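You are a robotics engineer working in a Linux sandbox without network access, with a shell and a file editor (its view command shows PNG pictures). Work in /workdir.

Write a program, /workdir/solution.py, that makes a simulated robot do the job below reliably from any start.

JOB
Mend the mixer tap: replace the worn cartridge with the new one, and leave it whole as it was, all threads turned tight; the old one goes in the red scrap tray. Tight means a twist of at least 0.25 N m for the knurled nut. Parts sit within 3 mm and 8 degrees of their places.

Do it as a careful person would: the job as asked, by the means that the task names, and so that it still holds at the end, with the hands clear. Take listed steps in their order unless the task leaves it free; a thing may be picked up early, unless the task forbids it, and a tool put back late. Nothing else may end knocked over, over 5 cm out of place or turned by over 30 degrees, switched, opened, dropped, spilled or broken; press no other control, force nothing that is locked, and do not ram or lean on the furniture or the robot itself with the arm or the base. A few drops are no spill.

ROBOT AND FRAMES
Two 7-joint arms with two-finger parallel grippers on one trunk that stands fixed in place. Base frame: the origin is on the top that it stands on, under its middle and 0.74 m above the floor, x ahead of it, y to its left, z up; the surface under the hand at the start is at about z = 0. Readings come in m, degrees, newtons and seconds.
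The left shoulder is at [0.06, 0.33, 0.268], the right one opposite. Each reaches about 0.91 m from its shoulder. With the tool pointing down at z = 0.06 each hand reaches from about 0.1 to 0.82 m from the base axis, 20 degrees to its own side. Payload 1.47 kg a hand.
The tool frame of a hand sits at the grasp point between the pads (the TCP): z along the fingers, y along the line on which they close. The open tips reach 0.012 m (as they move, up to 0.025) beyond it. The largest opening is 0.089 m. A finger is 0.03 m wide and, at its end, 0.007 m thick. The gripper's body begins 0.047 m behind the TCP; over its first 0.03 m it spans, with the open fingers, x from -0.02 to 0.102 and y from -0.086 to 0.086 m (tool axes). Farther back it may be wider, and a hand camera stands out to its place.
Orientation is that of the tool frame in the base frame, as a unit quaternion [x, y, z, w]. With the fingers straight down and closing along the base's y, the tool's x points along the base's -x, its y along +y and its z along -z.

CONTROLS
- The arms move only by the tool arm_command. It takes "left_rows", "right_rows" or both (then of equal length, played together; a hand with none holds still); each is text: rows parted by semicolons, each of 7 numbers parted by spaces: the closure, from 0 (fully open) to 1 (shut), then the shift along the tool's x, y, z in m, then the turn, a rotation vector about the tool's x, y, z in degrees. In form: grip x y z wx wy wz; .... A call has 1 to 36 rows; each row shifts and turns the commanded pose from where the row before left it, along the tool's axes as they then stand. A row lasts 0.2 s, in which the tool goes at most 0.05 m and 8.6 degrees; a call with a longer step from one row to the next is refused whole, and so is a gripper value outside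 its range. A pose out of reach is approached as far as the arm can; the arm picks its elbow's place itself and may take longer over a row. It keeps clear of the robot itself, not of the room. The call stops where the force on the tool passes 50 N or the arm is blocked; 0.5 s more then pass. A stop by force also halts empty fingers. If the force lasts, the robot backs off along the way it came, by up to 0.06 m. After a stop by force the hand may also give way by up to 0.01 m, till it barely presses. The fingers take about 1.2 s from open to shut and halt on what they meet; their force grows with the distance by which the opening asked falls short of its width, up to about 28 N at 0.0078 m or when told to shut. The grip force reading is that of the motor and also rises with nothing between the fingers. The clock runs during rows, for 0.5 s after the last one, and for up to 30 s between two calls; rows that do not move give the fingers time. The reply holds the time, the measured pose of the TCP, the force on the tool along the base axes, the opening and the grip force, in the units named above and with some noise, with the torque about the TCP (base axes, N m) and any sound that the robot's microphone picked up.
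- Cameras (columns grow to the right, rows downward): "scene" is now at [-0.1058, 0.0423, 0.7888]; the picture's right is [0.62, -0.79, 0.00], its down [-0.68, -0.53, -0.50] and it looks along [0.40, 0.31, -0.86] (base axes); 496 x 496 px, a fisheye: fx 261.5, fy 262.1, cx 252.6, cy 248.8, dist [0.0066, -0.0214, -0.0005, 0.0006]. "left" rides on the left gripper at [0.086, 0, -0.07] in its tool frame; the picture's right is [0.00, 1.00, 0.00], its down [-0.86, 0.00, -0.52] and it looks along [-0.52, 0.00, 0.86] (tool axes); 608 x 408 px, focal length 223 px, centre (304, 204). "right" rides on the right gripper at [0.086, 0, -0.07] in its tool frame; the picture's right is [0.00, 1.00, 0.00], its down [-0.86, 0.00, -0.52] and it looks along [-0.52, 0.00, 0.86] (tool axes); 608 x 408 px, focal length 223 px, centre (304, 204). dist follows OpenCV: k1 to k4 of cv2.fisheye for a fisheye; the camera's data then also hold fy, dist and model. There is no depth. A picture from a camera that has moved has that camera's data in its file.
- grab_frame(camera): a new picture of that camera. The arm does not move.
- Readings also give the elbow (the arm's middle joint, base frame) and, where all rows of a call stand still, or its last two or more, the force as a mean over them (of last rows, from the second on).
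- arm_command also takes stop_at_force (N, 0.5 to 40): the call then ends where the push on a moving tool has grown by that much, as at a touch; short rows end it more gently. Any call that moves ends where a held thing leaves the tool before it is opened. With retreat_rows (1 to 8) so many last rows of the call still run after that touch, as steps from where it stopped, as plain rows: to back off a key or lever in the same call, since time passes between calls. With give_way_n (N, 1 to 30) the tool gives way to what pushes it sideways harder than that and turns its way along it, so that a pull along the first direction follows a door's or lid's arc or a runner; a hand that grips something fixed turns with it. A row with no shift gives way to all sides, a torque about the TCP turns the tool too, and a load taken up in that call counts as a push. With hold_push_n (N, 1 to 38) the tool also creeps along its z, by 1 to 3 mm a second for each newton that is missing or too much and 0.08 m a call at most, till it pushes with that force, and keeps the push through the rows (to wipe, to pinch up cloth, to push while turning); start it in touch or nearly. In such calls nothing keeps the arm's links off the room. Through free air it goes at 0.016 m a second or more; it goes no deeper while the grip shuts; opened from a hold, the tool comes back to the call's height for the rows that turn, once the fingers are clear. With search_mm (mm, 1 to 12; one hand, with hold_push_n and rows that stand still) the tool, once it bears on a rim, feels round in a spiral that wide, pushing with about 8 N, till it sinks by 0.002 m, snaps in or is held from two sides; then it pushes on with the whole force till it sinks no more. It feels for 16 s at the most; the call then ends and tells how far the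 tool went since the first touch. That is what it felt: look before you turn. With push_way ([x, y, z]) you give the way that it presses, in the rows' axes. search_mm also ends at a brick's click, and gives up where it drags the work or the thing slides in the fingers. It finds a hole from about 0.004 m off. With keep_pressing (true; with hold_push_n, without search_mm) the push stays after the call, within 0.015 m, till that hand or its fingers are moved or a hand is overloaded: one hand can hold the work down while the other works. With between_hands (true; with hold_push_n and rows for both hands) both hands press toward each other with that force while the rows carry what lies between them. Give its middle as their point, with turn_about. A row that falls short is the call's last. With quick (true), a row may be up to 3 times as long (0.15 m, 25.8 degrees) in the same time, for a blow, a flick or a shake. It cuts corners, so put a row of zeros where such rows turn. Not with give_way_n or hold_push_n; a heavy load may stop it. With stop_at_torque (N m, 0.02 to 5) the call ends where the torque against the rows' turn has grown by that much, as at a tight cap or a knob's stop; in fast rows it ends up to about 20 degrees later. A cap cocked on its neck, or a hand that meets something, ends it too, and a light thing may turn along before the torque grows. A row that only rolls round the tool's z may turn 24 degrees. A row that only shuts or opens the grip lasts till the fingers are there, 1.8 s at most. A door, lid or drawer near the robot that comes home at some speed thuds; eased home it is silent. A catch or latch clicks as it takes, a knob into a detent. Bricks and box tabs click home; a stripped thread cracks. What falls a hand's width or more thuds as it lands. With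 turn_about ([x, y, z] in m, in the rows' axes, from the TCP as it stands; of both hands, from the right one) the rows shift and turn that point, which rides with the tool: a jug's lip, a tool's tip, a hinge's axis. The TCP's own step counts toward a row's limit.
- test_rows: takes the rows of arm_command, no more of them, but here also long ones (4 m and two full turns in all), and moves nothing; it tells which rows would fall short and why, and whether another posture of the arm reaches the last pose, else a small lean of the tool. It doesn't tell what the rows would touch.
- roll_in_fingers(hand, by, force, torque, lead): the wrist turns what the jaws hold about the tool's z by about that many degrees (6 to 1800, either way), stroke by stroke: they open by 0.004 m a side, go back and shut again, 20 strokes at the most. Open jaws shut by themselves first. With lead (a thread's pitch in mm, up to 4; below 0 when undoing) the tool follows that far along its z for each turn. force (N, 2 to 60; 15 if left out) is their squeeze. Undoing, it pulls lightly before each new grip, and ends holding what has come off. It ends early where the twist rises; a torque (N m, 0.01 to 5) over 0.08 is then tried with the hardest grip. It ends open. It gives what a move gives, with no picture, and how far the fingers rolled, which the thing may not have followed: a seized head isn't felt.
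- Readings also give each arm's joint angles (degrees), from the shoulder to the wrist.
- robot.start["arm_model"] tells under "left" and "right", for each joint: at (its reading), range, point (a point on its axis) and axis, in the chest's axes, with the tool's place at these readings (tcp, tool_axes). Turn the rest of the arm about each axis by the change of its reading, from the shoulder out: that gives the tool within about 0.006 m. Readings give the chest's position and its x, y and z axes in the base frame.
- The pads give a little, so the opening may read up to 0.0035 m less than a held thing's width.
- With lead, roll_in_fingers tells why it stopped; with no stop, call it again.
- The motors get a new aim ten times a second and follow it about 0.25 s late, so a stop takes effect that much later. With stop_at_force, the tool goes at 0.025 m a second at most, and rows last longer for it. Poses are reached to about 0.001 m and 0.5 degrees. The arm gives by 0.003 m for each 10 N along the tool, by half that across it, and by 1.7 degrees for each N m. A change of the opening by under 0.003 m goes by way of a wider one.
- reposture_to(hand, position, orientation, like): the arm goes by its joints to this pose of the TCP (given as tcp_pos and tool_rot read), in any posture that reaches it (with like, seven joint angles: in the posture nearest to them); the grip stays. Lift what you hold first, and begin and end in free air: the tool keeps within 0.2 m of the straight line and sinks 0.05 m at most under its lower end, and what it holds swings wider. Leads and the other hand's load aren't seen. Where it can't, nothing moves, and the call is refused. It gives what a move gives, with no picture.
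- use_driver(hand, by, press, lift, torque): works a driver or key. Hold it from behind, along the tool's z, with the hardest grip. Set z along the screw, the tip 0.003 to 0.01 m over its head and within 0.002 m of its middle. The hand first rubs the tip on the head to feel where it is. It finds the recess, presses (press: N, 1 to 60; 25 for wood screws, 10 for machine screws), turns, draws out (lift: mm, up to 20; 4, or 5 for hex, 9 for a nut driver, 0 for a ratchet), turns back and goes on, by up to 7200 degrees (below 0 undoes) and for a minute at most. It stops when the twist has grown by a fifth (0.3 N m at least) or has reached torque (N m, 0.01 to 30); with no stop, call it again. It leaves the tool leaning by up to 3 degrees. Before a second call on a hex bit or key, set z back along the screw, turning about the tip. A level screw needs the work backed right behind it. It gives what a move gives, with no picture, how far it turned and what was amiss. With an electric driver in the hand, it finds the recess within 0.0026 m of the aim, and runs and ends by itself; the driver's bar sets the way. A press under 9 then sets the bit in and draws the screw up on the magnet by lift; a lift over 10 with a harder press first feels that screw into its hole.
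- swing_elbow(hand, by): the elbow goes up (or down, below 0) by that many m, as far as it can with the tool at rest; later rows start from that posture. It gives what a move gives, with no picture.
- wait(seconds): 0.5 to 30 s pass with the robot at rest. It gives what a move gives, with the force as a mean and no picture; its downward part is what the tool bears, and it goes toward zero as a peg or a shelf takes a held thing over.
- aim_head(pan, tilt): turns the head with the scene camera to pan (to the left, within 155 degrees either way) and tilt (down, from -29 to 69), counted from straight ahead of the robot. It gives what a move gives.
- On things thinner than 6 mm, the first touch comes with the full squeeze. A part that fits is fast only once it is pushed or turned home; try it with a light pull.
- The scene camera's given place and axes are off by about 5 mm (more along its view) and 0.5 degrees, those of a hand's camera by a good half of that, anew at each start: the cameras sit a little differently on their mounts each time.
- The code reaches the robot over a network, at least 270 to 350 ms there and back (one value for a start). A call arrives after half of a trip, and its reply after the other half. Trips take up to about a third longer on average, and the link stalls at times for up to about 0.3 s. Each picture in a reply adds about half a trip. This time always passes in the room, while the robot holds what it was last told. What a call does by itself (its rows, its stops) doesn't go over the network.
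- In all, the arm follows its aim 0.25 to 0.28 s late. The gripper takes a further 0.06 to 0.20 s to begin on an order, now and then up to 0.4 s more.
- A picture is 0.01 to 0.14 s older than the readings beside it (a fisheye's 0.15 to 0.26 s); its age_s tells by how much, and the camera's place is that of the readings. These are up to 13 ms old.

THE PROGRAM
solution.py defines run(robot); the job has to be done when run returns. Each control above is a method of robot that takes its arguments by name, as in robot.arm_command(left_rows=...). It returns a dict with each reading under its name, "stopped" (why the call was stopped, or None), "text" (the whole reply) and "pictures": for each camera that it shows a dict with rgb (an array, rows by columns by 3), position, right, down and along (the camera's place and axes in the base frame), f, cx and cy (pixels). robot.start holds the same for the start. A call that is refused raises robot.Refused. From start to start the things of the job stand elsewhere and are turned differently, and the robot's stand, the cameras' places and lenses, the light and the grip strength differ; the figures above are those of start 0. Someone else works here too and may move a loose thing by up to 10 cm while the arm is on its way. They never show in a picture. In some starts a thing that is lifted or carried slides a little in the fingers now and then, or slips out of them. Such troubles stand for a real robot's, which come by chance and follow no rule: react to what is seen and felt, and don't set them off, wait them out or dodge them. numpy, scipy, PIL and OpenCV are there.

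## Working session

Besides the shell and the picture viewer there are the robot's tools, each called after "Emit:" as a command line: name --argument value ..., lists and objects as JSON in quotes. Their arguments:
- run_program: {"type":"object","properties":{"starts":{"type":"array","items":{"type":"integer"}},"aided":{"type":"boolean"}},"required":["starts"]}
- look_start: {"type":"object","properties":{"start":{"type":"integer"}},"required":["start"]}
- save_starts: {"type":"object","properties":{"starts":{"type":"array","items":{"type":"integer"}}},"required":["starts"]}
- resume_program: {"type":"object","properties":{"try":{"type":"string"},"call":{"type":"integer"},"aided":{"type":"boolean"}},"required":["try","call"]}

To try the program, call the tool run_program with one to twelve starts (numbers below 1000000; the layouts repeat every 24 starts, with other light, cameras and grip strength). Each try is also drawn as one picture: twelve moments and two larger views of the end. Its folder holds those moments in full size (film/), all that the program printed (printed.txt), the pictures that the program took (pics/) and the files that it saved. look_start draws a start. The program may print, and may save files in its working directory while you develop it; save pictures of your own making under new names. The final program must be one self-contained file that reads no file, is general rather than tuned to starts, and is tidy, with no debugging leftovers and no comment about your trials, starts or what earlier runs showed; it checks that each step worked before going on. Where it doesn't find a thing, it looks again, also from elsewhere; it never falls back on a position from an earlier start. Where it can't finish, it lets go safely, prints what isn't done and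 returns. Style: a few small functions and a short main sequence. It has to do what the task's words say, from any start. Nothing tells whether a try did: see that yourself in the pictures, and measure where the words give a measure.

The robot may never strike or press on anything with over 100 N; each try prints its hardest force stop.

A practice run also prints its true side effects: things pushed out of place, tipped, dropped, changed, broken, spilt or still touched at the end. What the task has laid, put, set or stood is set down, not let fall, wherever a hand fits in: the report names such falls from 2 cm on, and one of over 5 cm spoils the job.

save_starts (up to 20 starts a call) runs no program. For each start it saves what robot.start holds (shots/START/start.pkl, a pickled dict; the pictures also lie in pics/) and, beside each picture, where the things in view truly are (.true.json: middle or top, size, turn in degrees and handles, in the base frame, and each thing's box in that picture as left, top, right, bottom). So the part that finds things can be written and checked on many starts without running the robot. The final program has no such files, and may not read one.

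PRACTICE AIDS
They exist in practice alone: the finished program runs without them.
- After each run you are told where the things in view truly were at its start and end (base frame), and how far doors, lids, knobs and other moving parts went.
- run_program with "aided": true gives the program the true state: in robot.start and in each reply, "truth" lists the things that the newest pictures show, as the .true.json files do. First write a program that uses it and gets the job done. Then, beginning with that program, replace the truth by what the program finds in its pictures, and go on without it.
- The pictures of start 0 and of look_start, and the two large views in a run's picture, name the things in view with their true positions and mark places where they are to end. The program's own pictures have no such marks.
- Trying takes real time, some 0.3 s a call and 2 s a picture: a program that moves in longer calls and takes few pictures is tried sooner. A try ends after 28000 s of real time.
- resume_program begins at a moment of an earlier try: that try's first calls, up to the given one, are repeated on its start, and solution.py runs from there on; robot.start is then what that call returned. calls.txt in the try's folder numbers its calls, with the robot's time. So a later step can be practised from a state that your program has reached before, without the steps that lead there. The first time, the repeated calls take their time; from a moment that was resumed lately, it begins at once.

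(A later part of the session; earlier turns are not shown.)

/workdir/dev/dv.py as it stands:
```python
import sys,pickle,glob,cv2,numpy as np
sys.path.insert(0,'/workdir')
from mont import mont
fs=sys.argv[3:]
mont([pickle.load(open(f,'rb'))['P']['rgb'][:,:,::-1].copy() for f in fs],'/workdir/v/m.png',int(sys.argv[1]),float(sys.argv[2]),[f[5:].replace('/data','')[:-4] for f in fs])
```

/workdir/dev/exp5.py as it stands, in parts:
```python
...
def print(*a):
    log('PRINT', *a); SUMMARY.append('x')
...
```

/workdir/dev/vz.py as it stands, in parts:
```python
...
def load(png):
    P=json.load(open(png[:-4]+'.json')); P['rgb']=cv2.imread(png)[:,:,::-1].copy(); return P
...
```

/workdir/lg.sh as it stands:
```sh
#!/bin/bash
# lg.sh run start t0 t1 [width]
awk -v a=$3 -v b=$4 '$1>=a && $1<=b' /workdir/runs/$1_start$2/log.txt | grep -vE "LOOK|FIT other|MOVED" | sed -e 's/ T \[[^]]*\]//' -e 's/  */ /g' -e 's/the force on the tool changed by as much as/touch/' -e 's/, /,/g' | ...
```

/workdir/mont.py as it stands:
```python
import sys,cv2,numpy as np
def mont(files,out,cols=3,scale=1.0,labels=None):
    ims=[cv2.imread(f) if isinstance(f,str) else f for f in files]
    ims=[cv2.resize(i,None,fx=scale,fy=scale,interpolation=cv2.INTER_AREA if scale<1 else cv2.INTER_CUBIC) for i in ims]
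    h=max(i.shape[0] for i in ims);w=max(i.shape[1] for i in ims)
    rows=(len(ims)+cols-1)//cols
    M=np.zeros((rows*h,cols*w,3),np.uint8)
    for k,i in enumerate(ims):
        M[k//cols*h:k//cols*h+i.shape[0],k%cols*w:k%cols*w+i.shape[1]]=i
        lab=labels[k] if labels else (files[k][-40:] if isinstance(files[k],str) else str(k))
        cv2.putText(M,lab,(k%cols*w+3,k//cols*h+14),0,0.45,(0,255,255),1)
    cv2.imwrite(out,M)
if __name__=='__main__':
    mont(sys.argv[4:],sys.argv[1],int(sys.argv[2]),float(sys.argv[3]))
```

```bash
cd /workdir; ./lg.sh 039 1 686 1100 150 | grep -vE "^ *[0-9.]+ (reposture_to|move) " | head -90
```

```text
 686.2 fingers l [0.514,0.0971,0.2316] h -87.7 lean 0.3 F [0.27,0.08,-0.07] w 0.006 J [ 26 7 1 106 0 65 -60] 
 689.1 fingers l [0.514,0.0971,0.2315] h -87.7 lean 0.4 F [-0.06,0.15,0.16] w 0.0887 J [ 26 7 1 106 0 65 -60] 
 692.3 SEARCH trim dome score 0.39 shape 2 at [0.5689 0.1949 0. ] err [-0.1 -0.1] yaw 142.0 tilt 180
 695.9 SEARCH trim dome score 0.31 shape 2 at [0.5691 0.1949 0. ] err [ 0.1 -0.1] yaw 142.0 tilt 180
 695.9 RAKE trim dome
 699.6 fingers l [0.5677,0.1945,0.2301] h -14.8 lean 0.1 F [0.2,0.05,-0.05] w 0.0 J [ 15 10 0 103 0 65 0] 
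 711.9 feel l [0.5689,0.1955,0.0693] h 45.0 lean 0.5 F [-0.7,0.9,-0.8] w 0.0 J [ 15 23 0 114 0 42 60] 
 716.0 feel l [0.5698,0.1946,0.0306] h 45.0 lean 0.5 F [-0.1,-0.4,-0.1] w 0.0 J [ 15 27 0 114 0 37 60] 
 721.0 fingers l [0.5711,0.1955,0.2289] h 45.1 lean 0.1 F [-0.13,0.02,0.01] w 0.0886 J [ 15 11 0 102 0 65 59] 
 723.3 SEARCH trim dome score 0.30 shape 2 at [0.569 0.1947 0. ] err [-0. -0.3] yaw 142.0 tilt 180
 723.3 RAKED (array([0.569,0.195,0.014]),180) (array([0.569,0.195,0.014]),180)
 723.3 PICK trim dome left
 725.4 fingers l [0.5683,0.1945,0.2297] h -15.1 lean 0.0 F [0.07,-0.15,-0.07] w 0.0886 J [ 10 10 4 103 0 65 0] 
 739.2 FIT score 0.13 shape 0 at [0.5774 0.1884 0. ] err [ 8.4 -6.6] yaw 142.0 tilt 180
 739.2 FIT score 0.06 shape 1 at [0.5464 0.2095 0. ] err [-22.6 14.5] yaw 70.1 tilt 180
 739.2 FIT score 0.12 shape 2 at [0.5698 0.1953 0. ] err [0.8 0.3] yaw 142.0 tilt 180
 746.4 feel l [0.5644,0.2019,0.0295] h 135.2 lean 30.1 F [0.0,0.3,0.4] w 0.0886 J [ 12 22 3 128 80 13 73] 
 750.4 fingers l [0.563,0.2013,0.0291] h 134.6 lean 29.9 F [-0.07,0.0,-0.03] w 0.0536 J [ 12 22 3 128 80 13 72] 
 752.8 HELD trim dome in tool [ 6.8 0.1 28.8] centre [-0.2 0.2 16.6] yaw err 142.1 tilt 179 tilt (60,0)
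 755.8 PRINT fetch trim dome: the trim dome slipped from the fingers
 757.2 fingers l [0.5274,0.2373,0.1941] h 134.9 lean 30.0 F [-0.11,0.12,0.14] w 0.016 J [ 9 -8 -2 140 38 29 111] 
 758.9 release l [0.5132,0.2515,0.2298] h 135.0 lean 30.1 F [-0.3,0.6,-0.9] w 0.016 J [ 6 -15 -2 140 33 35 114] 
 760.3 fingers l [0.5133,0.2512,0.2295] h 134.9 lean 30.0 F [-0.17,-0.12,0.01] w 0.0321 J [ 6 -14 -2 140 33 35 114] 
 774.9 feel l [0.5795,0.0636,0.1476] h -89.6 lean 0.5 F [0.1,0.9,-0.2] w 0.0321 J [ 25 26 1 95 0 59 -61] 
 776.7 PRESS trim dome proud -6.9
 776.7 TRUE {'name': 'trim dome','centre': [0.541,0.239,0.014],'size': [0.054,0.054,0.028],'yaw': -148.0,'tilt': 180,'foot_top_z': [0.0,0.028]}
 779.5 fingers l [0.5797,0.065,0.2303] h 270.0 lean 0.0 F [-0.04,0.1,-0.16] w 0.0886 J [ 25 22 2 87 -1 70 -62] 
 781.8 SEARCH trim dome score 0.35 shape 2 at [0.5419 0.239 0. ] err [0.9 0. ] yaw 148.0 tilt 180
 781.8 PICK trim dome left
 784.5 fingers l [0.5261,0.2364,0.2301] h -11.4 lean 0.3 F [-0.05,0.13,-0.11] w 0.0886 J [ 20 1 -9 115 0 63 0] 
 798.1 FIT score 0.15 shape 0 at [0.5515 0.2452 0. ] err [10.5 6.2] yaw 148.0 tilt 180
 798.1 FIT score 0.09 shape 1 at [0.5311 0.234 0. ] err [-9.9 -5. ] yaw 166.1 tilt 180
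 798.1 FIT score 0.17 shape 2 at [0.5429 0.2393 0. ] err [1.9 0.3] yaw 148.0 tilt 180
 803.7 feel l [0.5349,0.2344,0.0285] h 209.8 lean 30.1 F [0.0,-0.2,0.5] w 0.0886 J [ 9 18 4 134 -79 21 -62] 
 807.6 fingers l [0.535,0.2354,0.0294] h 210.0 lean 29.7 F [-0.22,0.06,0.0] w 0.0537 J [ 8 18 4 134 -78 21 -63] 
 810.1 HELD trim dome in tool [23.1 -1.4 54.8] centre [16.1 -1.5 42.6] yaw err 141.0 tilt 180 tilt (60,0)
 811.9 PRINT fetch trim dome: the trim dome slipped from the fingers
 813.3 fingers l [0.4912,0.2103,0.0589] h 210.1 lean 29.7 F [0.16,0.07,-0.15] w 0.016 J [ 10 8 8 142 -71 24 -66] 
 815.0 release l [0.4735,0.2008,0.0929] h 209.9 lean 29.7 F [0.7,-0.6,0.1] w 0.016 J [ 11 0 10 145 -60 26 -74] 
 820.6 fingers l [0.4738,0.2007,0.2304] h 210.0 lean 0.2 F [-0.1,-0.1,-0.2] w 0.0322 J [ 20 -6 -2 123 0 63 -132] 
 831.7 feel l [0.5809,0.0642,0.1482] h -89.7 lean 0.1 F [-0.6,-0.5,0.8] w 0.0322 J [ 27 26 0 95 0 58 -62] 
 833.5 PRESS trim dome proud -6.3
 833.5 TRUE {'name': 'trim dome','centre': [0.498,0.213,0.014],'size': [0.054,0.054,0.028],'yaw': -141.0,'tilt': 180,'foot_top_z': [0.0,0.028]}
 836.0 fingers l [0.5803,0.0639,0.2297] h -89.8 lean 0.3 F [0.07,0.01,-0.03] w 0.089 J [ 26 22 0 87 0 70 -62] 
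 838.3 SEARCH trim dome score 0.38 shape 2 at [0.499 0.2131 0. ] err [1. 0.1] yaw 141.0 tilt 180
 838.3 PICK trim dome left
 840.6 fingers l [0.4898,0.2116,0.2299] h -15.5 lean 0.3 F [-0.03,0.11,0.21] w 0.089 J [ 23 -4 -8 121 0 62 0] 
 854.3 FIT score 0.11 shape 0 at [0.5061 0.2036 0. ] err [ 8.1 -9.4] yaw 141.0 tilt 180
 854.3 FIT score 0.02 shape 1 at [0.4562 0.2582 0. ] err [-41.8 45.2] yaw -90.9 tilt 180
 854.3 FIT score 0.14 shape 2 at [0.4991 0.2127 0. ] err [ 1.1 -0.3] yaw 141.0 tilt 180
 862.9 feel l [0.4939,0.2196,0.03] h 135.2 lean 29.7 F [-0.5,0.5,0.8] w 0.089 J [ 32 14 -16 140 95 17 60] 
 866.7 fingers l [0.4929,0.219,0.0288] h 134.8 lean 30.2 F [-0.12,-0.06,0.11] w 0.0536 J [ 32 14 -16 141 97 18 58] 
 869.1 HELD trim dome in tool [ 7.4 0.3 29.2] centre [ 0.4 0.3 17.1] yaw err 141.0 tilt 180 tilt (60,0)
 883.3 PRINT fetch trim dome: the trim dome slipped from the fingers
 884.8 fingers l [0.2309,0.1139,0.1532] h 85.7 lean 60.1 F [-0.22,0.02,0.25] w 0.016 J [ 48 16 23 122 -23 102 168] 
 886.5 release l [0.2271,0.0797,0.1741] h 85.6 lean 59.9 F [-0.2,-1.2,0.2] w 0.016 J [ 50 19 24 113 -23 107 168] 
 892.2 fingers l [0.2284,0.0798,0.2297] h 85.5 lean 0.2 F [0.0,0.1,-0.22] w 0.0319 J [ 44 -34 9 147 6 67 136] 
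 904.3 feel l [0.5801,0.0653,0.1476] h 41.0 lean 0.3 F [0.7,0.2,-0.6] w 0.0319 J [28 26 -1 95 0 58 67] 
 906.1 PRESS trim dome proud -6.9
 906.1 TRUE {'name': 'trim dome','centre': [0.236,0.166,0.014],'size': [0.054,0.054,0.028],'yaw': 144.0,'tilt': 180,'foot_top_z': [0.0,0.028]}
 908.9 fingers l [0.5791,0.0657,0.2297] h 41.0 lean 0.2 F [0.03,-0.04,-0.06] w 0.0889 J [28 21 -1 88 0 69 67] 
 912.0 SEARCH trim dome score 0.46 shape 2 at [0.2369 0.1651 0. ] err [ 0.9 -0.9] yaw -144.0 tilt 180
 914.5 SEARCH trim dome score 0.50 shape 2 at [0.2369 0.1655 0. ] err [ 0.9 -0.5] yaw -144.0 tilt 180
 914.5 PICK trim dome left
 917.0 fingers l [0.2385,0.1758,0.2306] h -40.7 lean 0.2 F [-0.05,-0.01,0.29] w 0.0889 J [ 41 -50 0 156 0 74 0] 
 929.6 FIT score 0.12 shape 0 at [0.2452 0.1763 0. ] err [ 9.2 10.3] yaw -144.0 tilt 180
 929.6 FIT score 0.03 shape 1 at [0.1918 0.126 0. ] err [-44.2 -40. ] yaw 39.1 tilt 180
 929.6 FIT score 0.15 shape 2 at [0.2378 0.1665 0. ] err [1.8 0.5] yaw -144.0 tilt 180
 936.7 feel l [0.2322,0.1591,0.0308] h 225.0 lean 30.2 F [-0.4,0.0,-0.2] w 0.0889 J [ 32 -9 32 166 -39 39 -36] 
 940.9 fingers l [0.2312,0.1598,0.0292] h 225.0 lean 29.8 F [0.09,0.02,0.18] w 0.053 J [ 32 -9 32 166 -39 38 -35] 
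 943.4 HELD trim dome in tool [ 7.4 0.6 29.2] centre [ 0.4 0.5 17.1] yaw err -144.0 tilt 179 tilt (60,0)
 965.4 feel l [0.379,-0.0769,0.0701] h 54.8 lean 60.1 F [-0.3,0.6,-0.3] w 0.0527 J [ 72 48 -1 83 -43 91 143] stopped in row 4 (left hand): touch w
 965.4 PRINT fetch trim dome: the trim dome does not come to stand
 968.9 HELD trim dome in tool [-25.5 -0.4 33.8] centre [ 2.2 -0.4 17.8] yaw err -134.3 tilt 87 tilt (60,0)
 986.8 feel l [0.373,-0.0701,0.0334] h 24.8 lean 60.2 F [0.8,0.4,0.8] w 0.0527 J [ 69 37 4 112 -69 70 148] stopped in row 16 (left hand): touch 
 988.2 fingers l [0.373,-0.0701,0.0334] h 24.8 lean 60.2 F [-0.02,-0.1,0.05] w 0.0685 J [ 69 37 4 112 -69 70 148] 
 989.9 release l [0.3421,-0.084,0.0535] h 24.7 lean 60.1 F [0.8,-0.2,0.7] w 0.0685 J [ 71 35 6 111 -66 74 147] 
 996.6 fingers l [0.342,-0.0852,0.2306] h 24.8 lean 0.3 F [-0.03,-0.05,0.0] w 0.0321 J [ 49 5 6 109 0 64 81] 
1012.4 feel l [0.5797,0.065,0.1471] h 249.8 lean 0.4 F [0.0,0.3,-0.5] w 0.0321 J [ 26 25 1 96 0 57 -82] 
1014.3 PRESS trim dome proud -7.4
1014.3 TRUE {'name': 'trim dome','centre': [0.424,-0.047,0.014],'size': [0.054,0.054,0.028],'yaw': -54.0,'tilt': 180,'foot_top_z': [0.0,0.028]}
1016.8 fingers l [0.5796,0.0643,0.2297] h 249.8 lean 0.1 F [-0.09,-0.15,0.02] w 0.0887 J [ 25 22 1 87 0 70 -82] 
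1024.0 SEARCH trim dome score 0.34 shape 2 at [ 0.4245 -0.0465 0. ] err [0.5 0.5] yaw 54.0 tilt 180
1027.9 SEARCH trim dome score 0.50 shape 2 at [ 0.4247 -0.0458 0. ] err [0.7 1.2] yaw 54.0 tilt 180
1027.9 PICK trim dome left
1030.2 fingers l [0.4007,0.0139,0.2301] h 36.9 lean 0.2 F [-0.16,0.14,-0.37] w 0.0887 J [ 38 -1 4 117 0 63 79] 
1044.6 FIT score 0.13 shape 0 at [ 0.4347 -0.0401 0. ] err [10.7 6.9] yaw 54.0 tilt 180
1044.6 FIT score 0.03 shape 1 at [ 0.3726 -0.078 0. ] err [-51.4 -31. ] yaw -89.1 tilt 180
1044.6 FIT score 0.17 shape 2 at [ 0.4251 -0.0462 0. ] err [1.1 0.8] yaw 54.0 tilt 180
1050.0 feel l [0.4173,-0.05,0.0292] h 209.8 lean 30.2 F [0.2,0.6,-0.1] w 0.0887 J [ 56 28 0 116 -47 43 -56] 
```

```bash
cd /workdir; ./lg.sh 039 1 940 2000 150 | grep -E "HELD|PRINT|SEARCH|feel.*lean (5|6)|TRUE" | cut -c1-150 | head -90
```

```text
 943.4 HELD trim dome in tool [ 7.4 0.6 29.2] centre [ 0.4 0.5 17.1] yaw err -144.0 tilt 179 tilt (60,0)
 965.4 feel l [0.379,-0.0769,0.0701] h 54.8 lean 60.1 F [-0.3,0.6,-0.3] w 0.0527 J [ 72 48 -1 83 -43 91 143] stopped in row 4 (left hand): touch w
 965.4 PRINT fetch trim dome: the trim dome does not come to stand
 968.9 HELD trim dome in tool [-25.5 -0.4 33.8] centre [ 2.2 -0.4 17.8] yaw err -134.3 tilt 87 tilt (60,0)
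 986.8 feel l [0.373,-0.0701,0.0334] h 24.8 lean 60.2 F [0.8,0.4,0.8] w 0.0527 J [ 69 37 4 112 -69 70 148] stopped in row 16 (left hand): touch 
1014.3 TRUE {'name': 'trim dome','centre': [0.424,-0.047,0.014],'size': [0.054,0.054,0.028],'yaw': -54.0,'tilt': 180,'foot_top_z': [0.0,0.028]}
1024.0 SEARCH trim dome score 0.34 shape 2 at [ 0.4245 -0.0465 0. ] err [0.5 0.5] yaw 54.0 tilt 180
1027.9 SEARCH trim dome score 0.50 shape 2 at [ 0.4247 -0.0458 0. ] err [0.7 1.2] yaw 54.0 tilt 180
1054.9 HELD trim dome in tool [ 8.3 -0. 30.1] centre [ 1.3 0. 18. ] yaw err 54.0 tilt 180 tilt (60,0)
1078.1 feel l [0.3809,-0.0762,0.068] h 54.7 lean 60.2 F [0.5,-0.1,0.2] w 0.0538 J [ 72 48 -1 84 -43 91 143] stopped in row 5 (left hand): touch w
1078.1 PRINT fetch trim dome: the trim dome does not come to stand
1081.5 HELD trim dome in tool [-25. -0.2 32.5] centre [ 1. -0.1 17.6] yaw err 59.8 tilt 90 tilt (60,0)
1099.3 feel l [0.3751,-0.0704,0.036] h 24.6 lean 60.0 F [-0.3,-1.0,0.2] w 0.0535 J [ 68 37 4 112 -69 70 148] stopped in row 16 (left hand): touch 
1125.1 TRUE {'name': 'trim dome','centre': [0.389,-0.064,0.027],'size': [0.054,0.054,0.028],'yaw': 115.0,'tilt': 90,'foot_top_z': [-0.005,0.058]}
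1134.6 SEARCH trim dome score 0.44 shape 1 at [ 0.3896 -0.0643 0. ] err [ 0.6 -0.3] yaw -91.2 tilt 90
1164.7 HELD trim dome in tool [13.5 0.4 47. ] centre [-2.6 0.5 19.3] yaw err -88.5 tilt 90 tilt (-30,0)
1198.6 SEARCH trim dome score 0.38 shape 1 at [0.5008 0.1927 0. ] err [0.8 0.7] yaw -90.1 tilt 90
1224.7 HELD trim dome in tool [21.1 0.6 58.2] centre [ 4.7 0.6 29.6] yaw err -92.1 tilt 97 tilt (-30,0)
1255.2 SEARCH trim dome score 0.37 shape 2 at [0.484 0.1655 0. ] err [1. 0.5] yaw 21.0 tilt 180
1258.0 SEARCH trim dome score 0.38 shape 2 at [0.4838 0.1652 0. ] err [0.8 0.2] yaw 21.0 tilt 180
1286.8 HELD trim dome in tool [ 7.4 0.2 29.5] centre [ 0.3 0.2 17.4] yaw err 21.0 tilt 180 tilt (60,0)
1307.5 feel l [0.3803,-0.0761,0.0668] h 54.9 lean 59.9 F [0.7,-1.0,-0.1] w 0.0538 J [ 71 49 0 83 -44 91 143] stopped in row 5 (left hand): touch w
1307.5 PRINT fetch trim dome: the trim dome does not come to stand
1311.0 HELD trim dome in tool [-29.8 -0.2 34.7] centre [-0.3 -0.1 17.9] yaw err -0.1 tilt 90 tilt (60,0)
1328.9 feel l [0.3731,-0.0708,0.0361] h 24.7 lean 60.0 F [-0.2,0.4,0.0] w 0.0538 J [ 70 37 3 112 -68 69 147] stopped in row 16 (left hand): touch 
1357.0 TRUE {'name': 'trim dome','centre': [0.387,-0.064,0.027],'size': [0.054,0.054,0.028],'yaw': -65.0,'tilt': 90,'foot_top_z': [-0.007,0.061]}
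1366.1 SEARCH trim dome score 0.45 shape 1 at [ 0.3874 -0.0648 0. ] err [ 0.4 -0.8] yaw 90.0 tilt 90
1396.9 HELD trim dome in tool [14.8 0.4 48.1] centre [-1.6 0.3 19.5] yaw err 90.5 tilt 90 tilt (-30,0)
1430.8 SEARCH trim dome score 0.35 shape 1 at [0.4987 0.1955 0. ] err [0.7 1.5] yaw 89.5 tilt 90
1459.7 HELD trim dome in tool [14.6 -0.1 48.7] centre [-2.4 -0.1 19.3] yaw err 88.1 tilt 90 tilt (-30,0)
1492.1 SEARCH trim dome score 0.35 shape 1 at [0.5009 0.193 0. ] err [0.9 1. ] yaw 89.4 tilt 90
1519.3 HELD trim dome in tool [15.3 -0.2 47.6] centre [-1.2 -0.2 19.1] yaw err 90.4 tilt 90 tilt (-30,0)
1550.5 SEARCH trim dome score 0.35 shape 1 at [0.498 0.1957 0. ] err [0. 0.7] yaw 89.5 tilt 90
1579.6 HELD trim dome in tool [16.4 -0. 48.7] centre [-1.8 -0.3 17.7] yaw err 89.1 tilt 90 tilt (-30,0)
1610.2 SEARCH trim dome score 0.38 shape 1 at [0.4998 0.1947 0. ] err [0.8 0.7] yaw 90.1 tilt 90
1637.6 HELD trim dome in tool [16.1 0.2 51.7] centre [-2.3 -0. 19.6] yaw err 90.1 tilt 90 tilt (-30,0)
1668.5 SEARCH trim dome score 0.35 shape 1 at [0.5015 0.191 0. ] err [0.5 1. ] yaw 89.9 tilt 90
1697.1 HELD trim dome in tool [18. 0.2 49.6] centre [-0.4 0.1 17.5] yaw err 90.5 tilt 90 tilt (-30,0)
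1724.5 PRINT fetch trim dome: the trim dome cannot be taken upright
1741.4 TRUE {'name': 'trim dome','centre': [0.503,0.194,0.027],'size': [0.054,0.054,0.028],'yaw': 148.0,'tilt': 90,'foot_top_z': [-0.01,0.064]}
1746.3 SEARCH trim dome score 0.38 shape 1 at [0.5033 0.1947 0. ] err [0.3 0.7] yaw 90.1 tilt 90
1777.1 HELD trim dome in tool [18. 0.2 50.4] centre [-1. 0.3 17.5] yaw err 89.9 tilt 90 tilt (-30,0)
1808.0 SEARCH trim dome score 0.36 shape 1 at [0.4983 0.1951 0. ] err [0.3 1.1] yaw 89.5 tilt 90
1836.6 HELD trim dome in tool [17.6 0.8 50.6] centre [-1.5 0.8 17.8] yaw err 89.9 tilt 90 tilt (-30,0)
1846.1 PRINT fetch trim dome: the trim dome slipped from the fingers
1860.5 TRUE {'name': 'trim dome','centre': [0.552,0.166,0.014],'size': [0.054,0.054,0.028],'yaw': 92.0,'tilt': 0,'foot_top_z': [0.0,0.028]}
1864.8 SEARCH trim dome score 0.51 shape 0 at [0.5522 0.1663 0. ] err [0.2 0.3] yaw -92.0
1867.3 SEARCH trim dome score 0.47 shape 0 at [0.5518 0.1657 0. ] err [-0.2 -0.3] yaw -92.0
1893.9 PRINT fetch trim dome: the trim dome slipped from the fingers
1912.8 TRUE {'name': 'trim dome','centre': [0.552,0.165,0.014],'size': [0.054,0.054,0.028],'yaw': 93.0,'tilt': 0,'foot_top_z': [0.0,0.028]}
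1917.5 SEARCH trim dome score 0.47 shape 0 at [0.5518 0.165 0. ] err [-0.2 -0. ] yaw -93.0
1948.6 HELD trim dome in tool [ 0.5 0.2 25.8] centre [ 0.4 0.3 11.8] yaw err -93.0 tilt 0 tilt (0,0)
1968.8 SEARCH handle score 0.37 shape 0 at [0.3144 0.1665 0. ] err [-0. 0.1] yaw 0.7
1998.6 HELD handle in tool [ 0.3 0.6 25.1] centre [-31.2 0.5 8.1] yaw err -0.2 tilt 0 tilt (0,0)
```

```bash
cd /workdir; ./lg.sh 039 1 940 970 200; echo; ./lg.sh 039 1 1425 1525 160; grep -n "LOOK" runs/039_start1/log.txt | awk '$2>=940 && $2<=970'; ls runs/039_start1 runs/039_start1/data | head -20
```

```text
 940.9 fingers l [0.2312,0.1598,0.0292] h 225.0 lean 29.8 F [0.09,0.02,0.18] w 0.053 J [ 32 -9 32 166 -39 38 -35] 
 943.4 move l [0.1955,0.125,0.058] h 225.0 lean 29.8 F [0.6,-1.2,-0.2] w 0.053 J [ 41 -13 35 162 -24 46 -39] 
 943.4 HELD trim dome in tool [ 7.4 0.6 29.2] centre [ 0.4 0.5 17.1] yaw err -144.0 tilt 179 tilt (60,0)
 946.3 move l [0.1955,0.124,0.2003] h 225.0 lean 29.8 F [0.4,-0.7,-0.7] w 0.053 J [ 50 -36 26 153 -12 73 -59] 
 948.4 move l [0.1959,0.1243,0.2305] h 224.8 lean 0.2 F [0.0,0.0,-0.7] w 0.0527 J [ 53 -47 2 154 2 72 -80] 
 953.1 reposture_to l [0.3795,-0.0771,0.2297] h 54.8 lean 0.2 F [0.3,0.1,0.0] w 0.0527 J [ 48 8 3 105 0 65 107] 
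 956.0 move l [0.3796,-0.077,0.2301] h 54.9 lean 60.2 F [0.1,-0.1,0.1] w 0.0527 J [ 73 35 -1 80 -44 104 131] 
 963.4 move l [0.3785,-0.0778,0.0766] h 54.8 lean 60.1 F [0.1,0.1,-0.5] w 0.0527 J [ 72 48 -1 83 -43 92 142] 
 965.4 feel l [0.379,-0.0769,0.0701] h 54.8 lean 60.1 F [-0.3,0.6,-0.3] w 0.0527 J [ 72 48 -1 83 -43 91 143] stopped in row 4 (left hand): touch w
 965.4 PRINT fetch trim dome: the trim dome does not come to stand
 968.9 move l [0.3778,-0.0757,0.229] h 54.7 lean 60.0 F [0.1,-0.1,-0.2] w 0.0527 J [ 74 34 -2 81 -44 104 132] 
 968.9 HELD trim dome in tool [-25.5 -0.4 33.8] centre [ 2.2 -0.4 17.8] yaw err -134.3 tilt 87 tilt (60,0)

1426.8 move l [0.5161,0.2185,0.2293] h 57.6 lean 0.1 F [-0.3,-0.3,0.1] w 0.0698 J [ 27 0 -13 116 0 63 71] 
1428.3 fingers l [0.5162,0.2186,0.2292] h 57.7 lean 0.0 F [0.14,0.19,-0.08] w 0.0892 J [ 27 0 -13 116 0 63 71] 
1430.8 reposture_to l [0.5019,0.1938,0.2302] h -17.2 lean 0.1 F [0.3,-0.2,0.5] w 0.0892 J [ 28 -1 -11 118 0 63 0] 
1430.8 SEARCH trim dome score 0.35 shape 1 at [0.4987 0.1955 0. ] err [0.7 1.5] yaw 89.5 tilt 90
1430.8 PICK trim dome left
1433.2 fingers l [0.5018,0.1938,0.2303] h -17.1 lean 0.2 F [0.04,0.12,-0.3] w 0.0892 J [ 28 -1 -11 118 0 63 0] 
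1435.6 reposture_to l [0.5156,0.2227,0.2306] h 57.7 lean 0.1 F [0.3,0.5,0.0] w 0.0892 J [ 24 0 -11 117 0 63 71] 
1437.6 move l [0.5156,0.2215,0.2297] h 57.2 lean 30.0 F [-0.1,-0.6,-0.8] w 0.0892 J [ 15 11 -16 104 28 83 48] 
1444.9 move l [0.5152,0.2223,0.079] h 57.4 lean 30.2 F [0.2,0.2,-0.3] w 0.0892 J [ 14 23 -13 113 34 65 38] 
1444.9 FIT score 0.16 shape 0 at [0.4871 0.1801 0. ] err [-10.9 -13.9] yaw -148.0 tilt 90
1444.9 FIT score 0.37 shape 1 at [0.4995 0.1954 0. ] err [1.5 1.4] yaw 87.0 tilt 90
1444.9 FIT score 0.12 shape 2 at [0.4951 0.1889 0. ] err [-2.9 -5.1] yaw -148.0 tilt 90
1447.5 move l [0.5175,0.2206,0.0817] h 55.4 lean 30.1 F [0.6,0.5,-0.1] w 0.0892 J [ 14 24 -13 111 33 66 37] 
1449.0 move l [0.517,0.2223,0.0806] h 54.9 lean 30.0 F [1.1,0.0,1.0] w 0.0892 J [ 14 24 -13 111 33 66 37] 
1453.4 feel l [0.5066,0.2026,0.0418] h 54.9 lean 30.0 F [0.0,-0.2,1.0] w 0.0892 J [ 15 27 -11 114 35 60 35] 
1454.9 move l [0.5043,0.2028,0.0419] h 54.9 lean 30.0 F [-0.5,-0.1,0.0] w 0.0892 J [ 15 26 -11 115 35 60 35] 
1457.3 fingers l [0.5045,0.2029,0.042] h 54.9 lean 30.0 F [0.03,-0.07,0.1] w 0.0539 J [ 15 26 -11 115 35 60 35] 
1459.7 move l [0.5328,0.2435,0.0725] h 55.0 lean 30.0 F [0.0,0.5,0.2] w 0.0539 J [ 11 27 -13 108 32 68 35] 
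1459.7 HELD trim dome in tool [14.6 -0.1 48.7] centre [-2.4 -0.1 19.3] yaw err 88.1 tilt 90 tilt (-30,0)
1462.4 move l [0.5328,0.2439,0.1994] h 55.0 lean 29.8 F [-1.3,0.1,0.0] w 0.0539 J [ 11 17 -14 101 27 82 43] 
1464.5 move l [0.5322,0.2426,0.2298] h 55.0 lean 0.2 F [0.6,1.2,-0.5] w 0.0539 J [ 22 2 -12 114 0 63 64] 
1465.9 reposture_to l [0.5068,0.2006,0.2304] h 57.7 lean 0.1 F [0.6,0.4,0.3] w 0.0539 J [ 25 0 -9 117 0 63 74] 
1467.9 move l [0.5074,0.202,0.2301] h 58.0 lean 30.2 F [0.1,-0.2,0.2] w 0.0539 J [ 16 9 -14 106 28 81 51] 
1475.1 move l [0.5061,0.2024,0.0826] h 57.9 lean 29.8 F [-0.7,0.4,0.0] w 0.0539 J [ 15 21 -12 115 34 63 40] 
1479.4 feel l [0.5057,0.2017,0.0421] h 57.9 lean 29.8 F [-0.1,0.1,-0.1] w 0.0539 J [ 15 26 -11 116 37 58 37] stopped in row 16 (left hand): touch 
1480.8 fingers l [0.5056,0.2016,0.042] h 57.9 lean 29.8 F [0.13,0.06,-0.22] w 0.07 J [ 15 26 -11 116 37 58 37] 
1482.5 release l [0.5159,0.2178,0.0767] h 57.9 lean 29.8 F [0.2,-0.7,-0.4] w 0.07 J [ 14 23 -12 113 34 64 39] 
1485.3 move l [0.5168,0.2188,0.2] h 57.9 lean 29.8 F [0.3,0.0,-0.4] w 0.07 J [ 14 12 -13 107 28 78 47] 
1487.4 move l [0.5158,0.2184,0.2285] h 57.7 lean 0.3 F [-0.2,0.4,0.3] w 0.07 J [ 23 0 -9 116 0 63 71] 
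1488.9 fingers l [0.5159,0.2184,0.2285] h 57.7 lean 0.2 F [-0.25,0.08,0.17] w 0.0889 J [ 23 0 -9 116 0 63 71] 
1492.1 reposture_to l [0.5023,0.1942,0.2302] h -17.1 lean 0.1 F [-0.7,-0.1,0.7] w 0.0889 J [ 24 -1 -7 117 0 63 0] 
1492.1 SEARCH trim dome score 0.35 shape 1 at [0.5009 0.193 0. ] err [0.9 1. ] yaw 89.4 tilt 90
1492.1 PICK trim dome left
1494.3 fingers l [0.502,0.1941,0.2302] h -17.1 lean 0.1 F [0.11,-0.09,-0.51] w 0.0889 J [ 24 -1 -7 118 0 63 0] 
1496.8 reposture_to l [0.5173,0.2207,0.2297] h 59.4 lean 0.2 F [0.1,-0.1,1.0] w 0.0889 J [ 21 0 -8 116 0 63 72] 
1498.9 move l [0.5165,0.2201,0.2303] h 59.3 lean 29.8 F [0.1,0.3,0.4] w 0.0889 J [ 12 10 -12 105 27 81 50] 
1506.2 move l [0.5175,0.2197,0.0811] h 59.3 lean 29.8 F [0.1,0.4,-0.2] w 0.0889 J [ 11 22 -10 114 33 63 40] 
1506.2 FIT score 0.15 shape 0 at [0.4911 0.1786 0. ] err [ -8.9 -13.4] yaw -150.0 tilt 90
1506.2 FIT score 0.37 shape 1 at [0.5013 0.193 0. ] err [1.3 1. ] yaw 88.1 tilt 90
1506.2 FIT score 0.12 shape 2 at [0.4949 0.1861 0. ] err [-5.1 -5.9] yaw -150.0 tilt 90
1511.8 feel l [0.5059,0.2002,0.0425] h 59.3 lean 30.2 F [-0.3,0.3,0.7] w 0.0889 J [ 12 25 -8 116 36 58 38] 
1513.2 move l [0.5051,0.2017,0.0413] h 59.3 lean 29.7 F [0.4,-0.3,0.1] w 0.0889 J [ 13 25 -8 117 36 57 38] 
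1514.7 move l [0.5063,0.2012,0.0423] h 59.4 lean 30.3 F [0.4,-0.1,-0.8] w 0.0889 J [ 12 25 -8 116 36 58 38] 
1516.8 fingers l [0.5063,0.2013,0.0423] h 59.3 lean 30.2 F [-0.04,-0.19,0.3] w 0.0535 J [ 12 25 -8 116 36 58 38] 
1519.3 move l [0.5316,0.2431,0.0719] h 59.3 lean 30.2 F [-0.9,0.4,-0.5] w 0.0535 J [ 9 26 -10 110 33 65 38] 
1519.3 HELD trim dome in tool [15.3 -0.2 47.6] centre [-1.2 -0.2 19.1] yaw err 90.4 tilt 90 tilt (-30,0)
1522.0 move l [0.5319,0.243,0.2001] h 59.5 lean 30.1 F [0.3,-0.9,-0.2] w 0.0535 J [ 9 15 -11 103 28 80 47] 
1524.1 move l [0.5319,0.2441,0.23] h 59.5 lean 0.1 F [0.2,0.1,-0.3] w 0.0535 J [ 19 1 -9 114 0 63 69] 
584: 943.4 LOOK 68 held
594: 968.9 LOOK 69 held
runs/039_start1:
calls.txt
data
film
film.png
log.txt
pics
printed.txt
room.png
solution.py

runs/039_start1/data:
001_survey.pkl
002_survey.pkl
003_survey.pkl
004_peek.pkl
005_sight_dots.pkl
006_sight_dots.pkl
007_sight_dots.pkl
008_sight_dots.pkl
```

```bash
cd /workdir; python3 dev/dv.py 2 1 runs/039_start1/data/069_held.pkl runs/039_start1/data/071*.pkl runs/039_start1/data/001_survey.pkl runs/039_start1/data/002_survey.pkl; python3 -c "
import pickle
d=pickle.load(open('runs/039_start1/data/069_held.pkl','rb'))
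for t in d['seen'].values(): print(t)
"; sed -n 1,5p runs/039_start1/printed.txt | cut -c1-900
```

```text
{'name': 'new cartridge', 'centre': [0.654, 0.209, 0.035], 'size': [0.035, 0.035, 0.069], 'yaw': -145.0, 'tilt': 0, 'foot_top_z': [0.0, 0.069]}
{'name': 'tap handle', 'centre': [0.345, 0.174, 0.017], 'size': [0.099, 0.036, 0.034], 'yaw': 14.0, 'tilt': 0, 'foot_top_z': [0.0, 0.034]}
{'name': 'trim dome', 'centre': [0.387, -0.062, 0.222], 'size': [0.054, 0.054, 0.028], 'yaw': -36.0, 'tilt': 87, 'foot_top_z': [0.19, 0.255]}
{'name': 'scrap', 'top': [0.02, 0.195, 0.004], 'size': [0.124, 0.094], 'yaw': 176.0}
{'name': 'leaflet', 'centre': [0.606, -0.141, 0.133], 'size': [0.42, 0.193, 0.265], 'yaw': -160.0, 'tilt': 0, 'foot_top_z': [0.0, 0.265]}
{'name': 'worn cartridge', 'centre': [0.58, 0.065, 0.115], 'size': [0.035, 0.035, 0.069], 'yaw': -179.0, 'tilt': 0, 'foot_top_z': [0.08, 0.149]}
{'name': 'red scrap tray', 'centre': [0.02, 0.195, 0.015], 'size': [0.13, 0.1, 0.03], 'yaw': 176.0, 'tilt': 0, 'foot_top_z': [0.0, 0.03]}
{'name': 'knurled nut', 'centre': [0.274, 0.026, 0.008], 'size': [0.048, 0.048, 0.016], 'yaw': -48.0, 'tilt': 0, 'foot_top_z': [0.0, 0.016]}
['x |353 nut 0.04 0.06 0.02 t45 rake 0.00 t45 x rake 0.01 t34 x x |686 dome 0.01 -0.13 0.01 t180 rake 0.00 t180 x x x x x x x x x'] cpu 90 t 2023
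```

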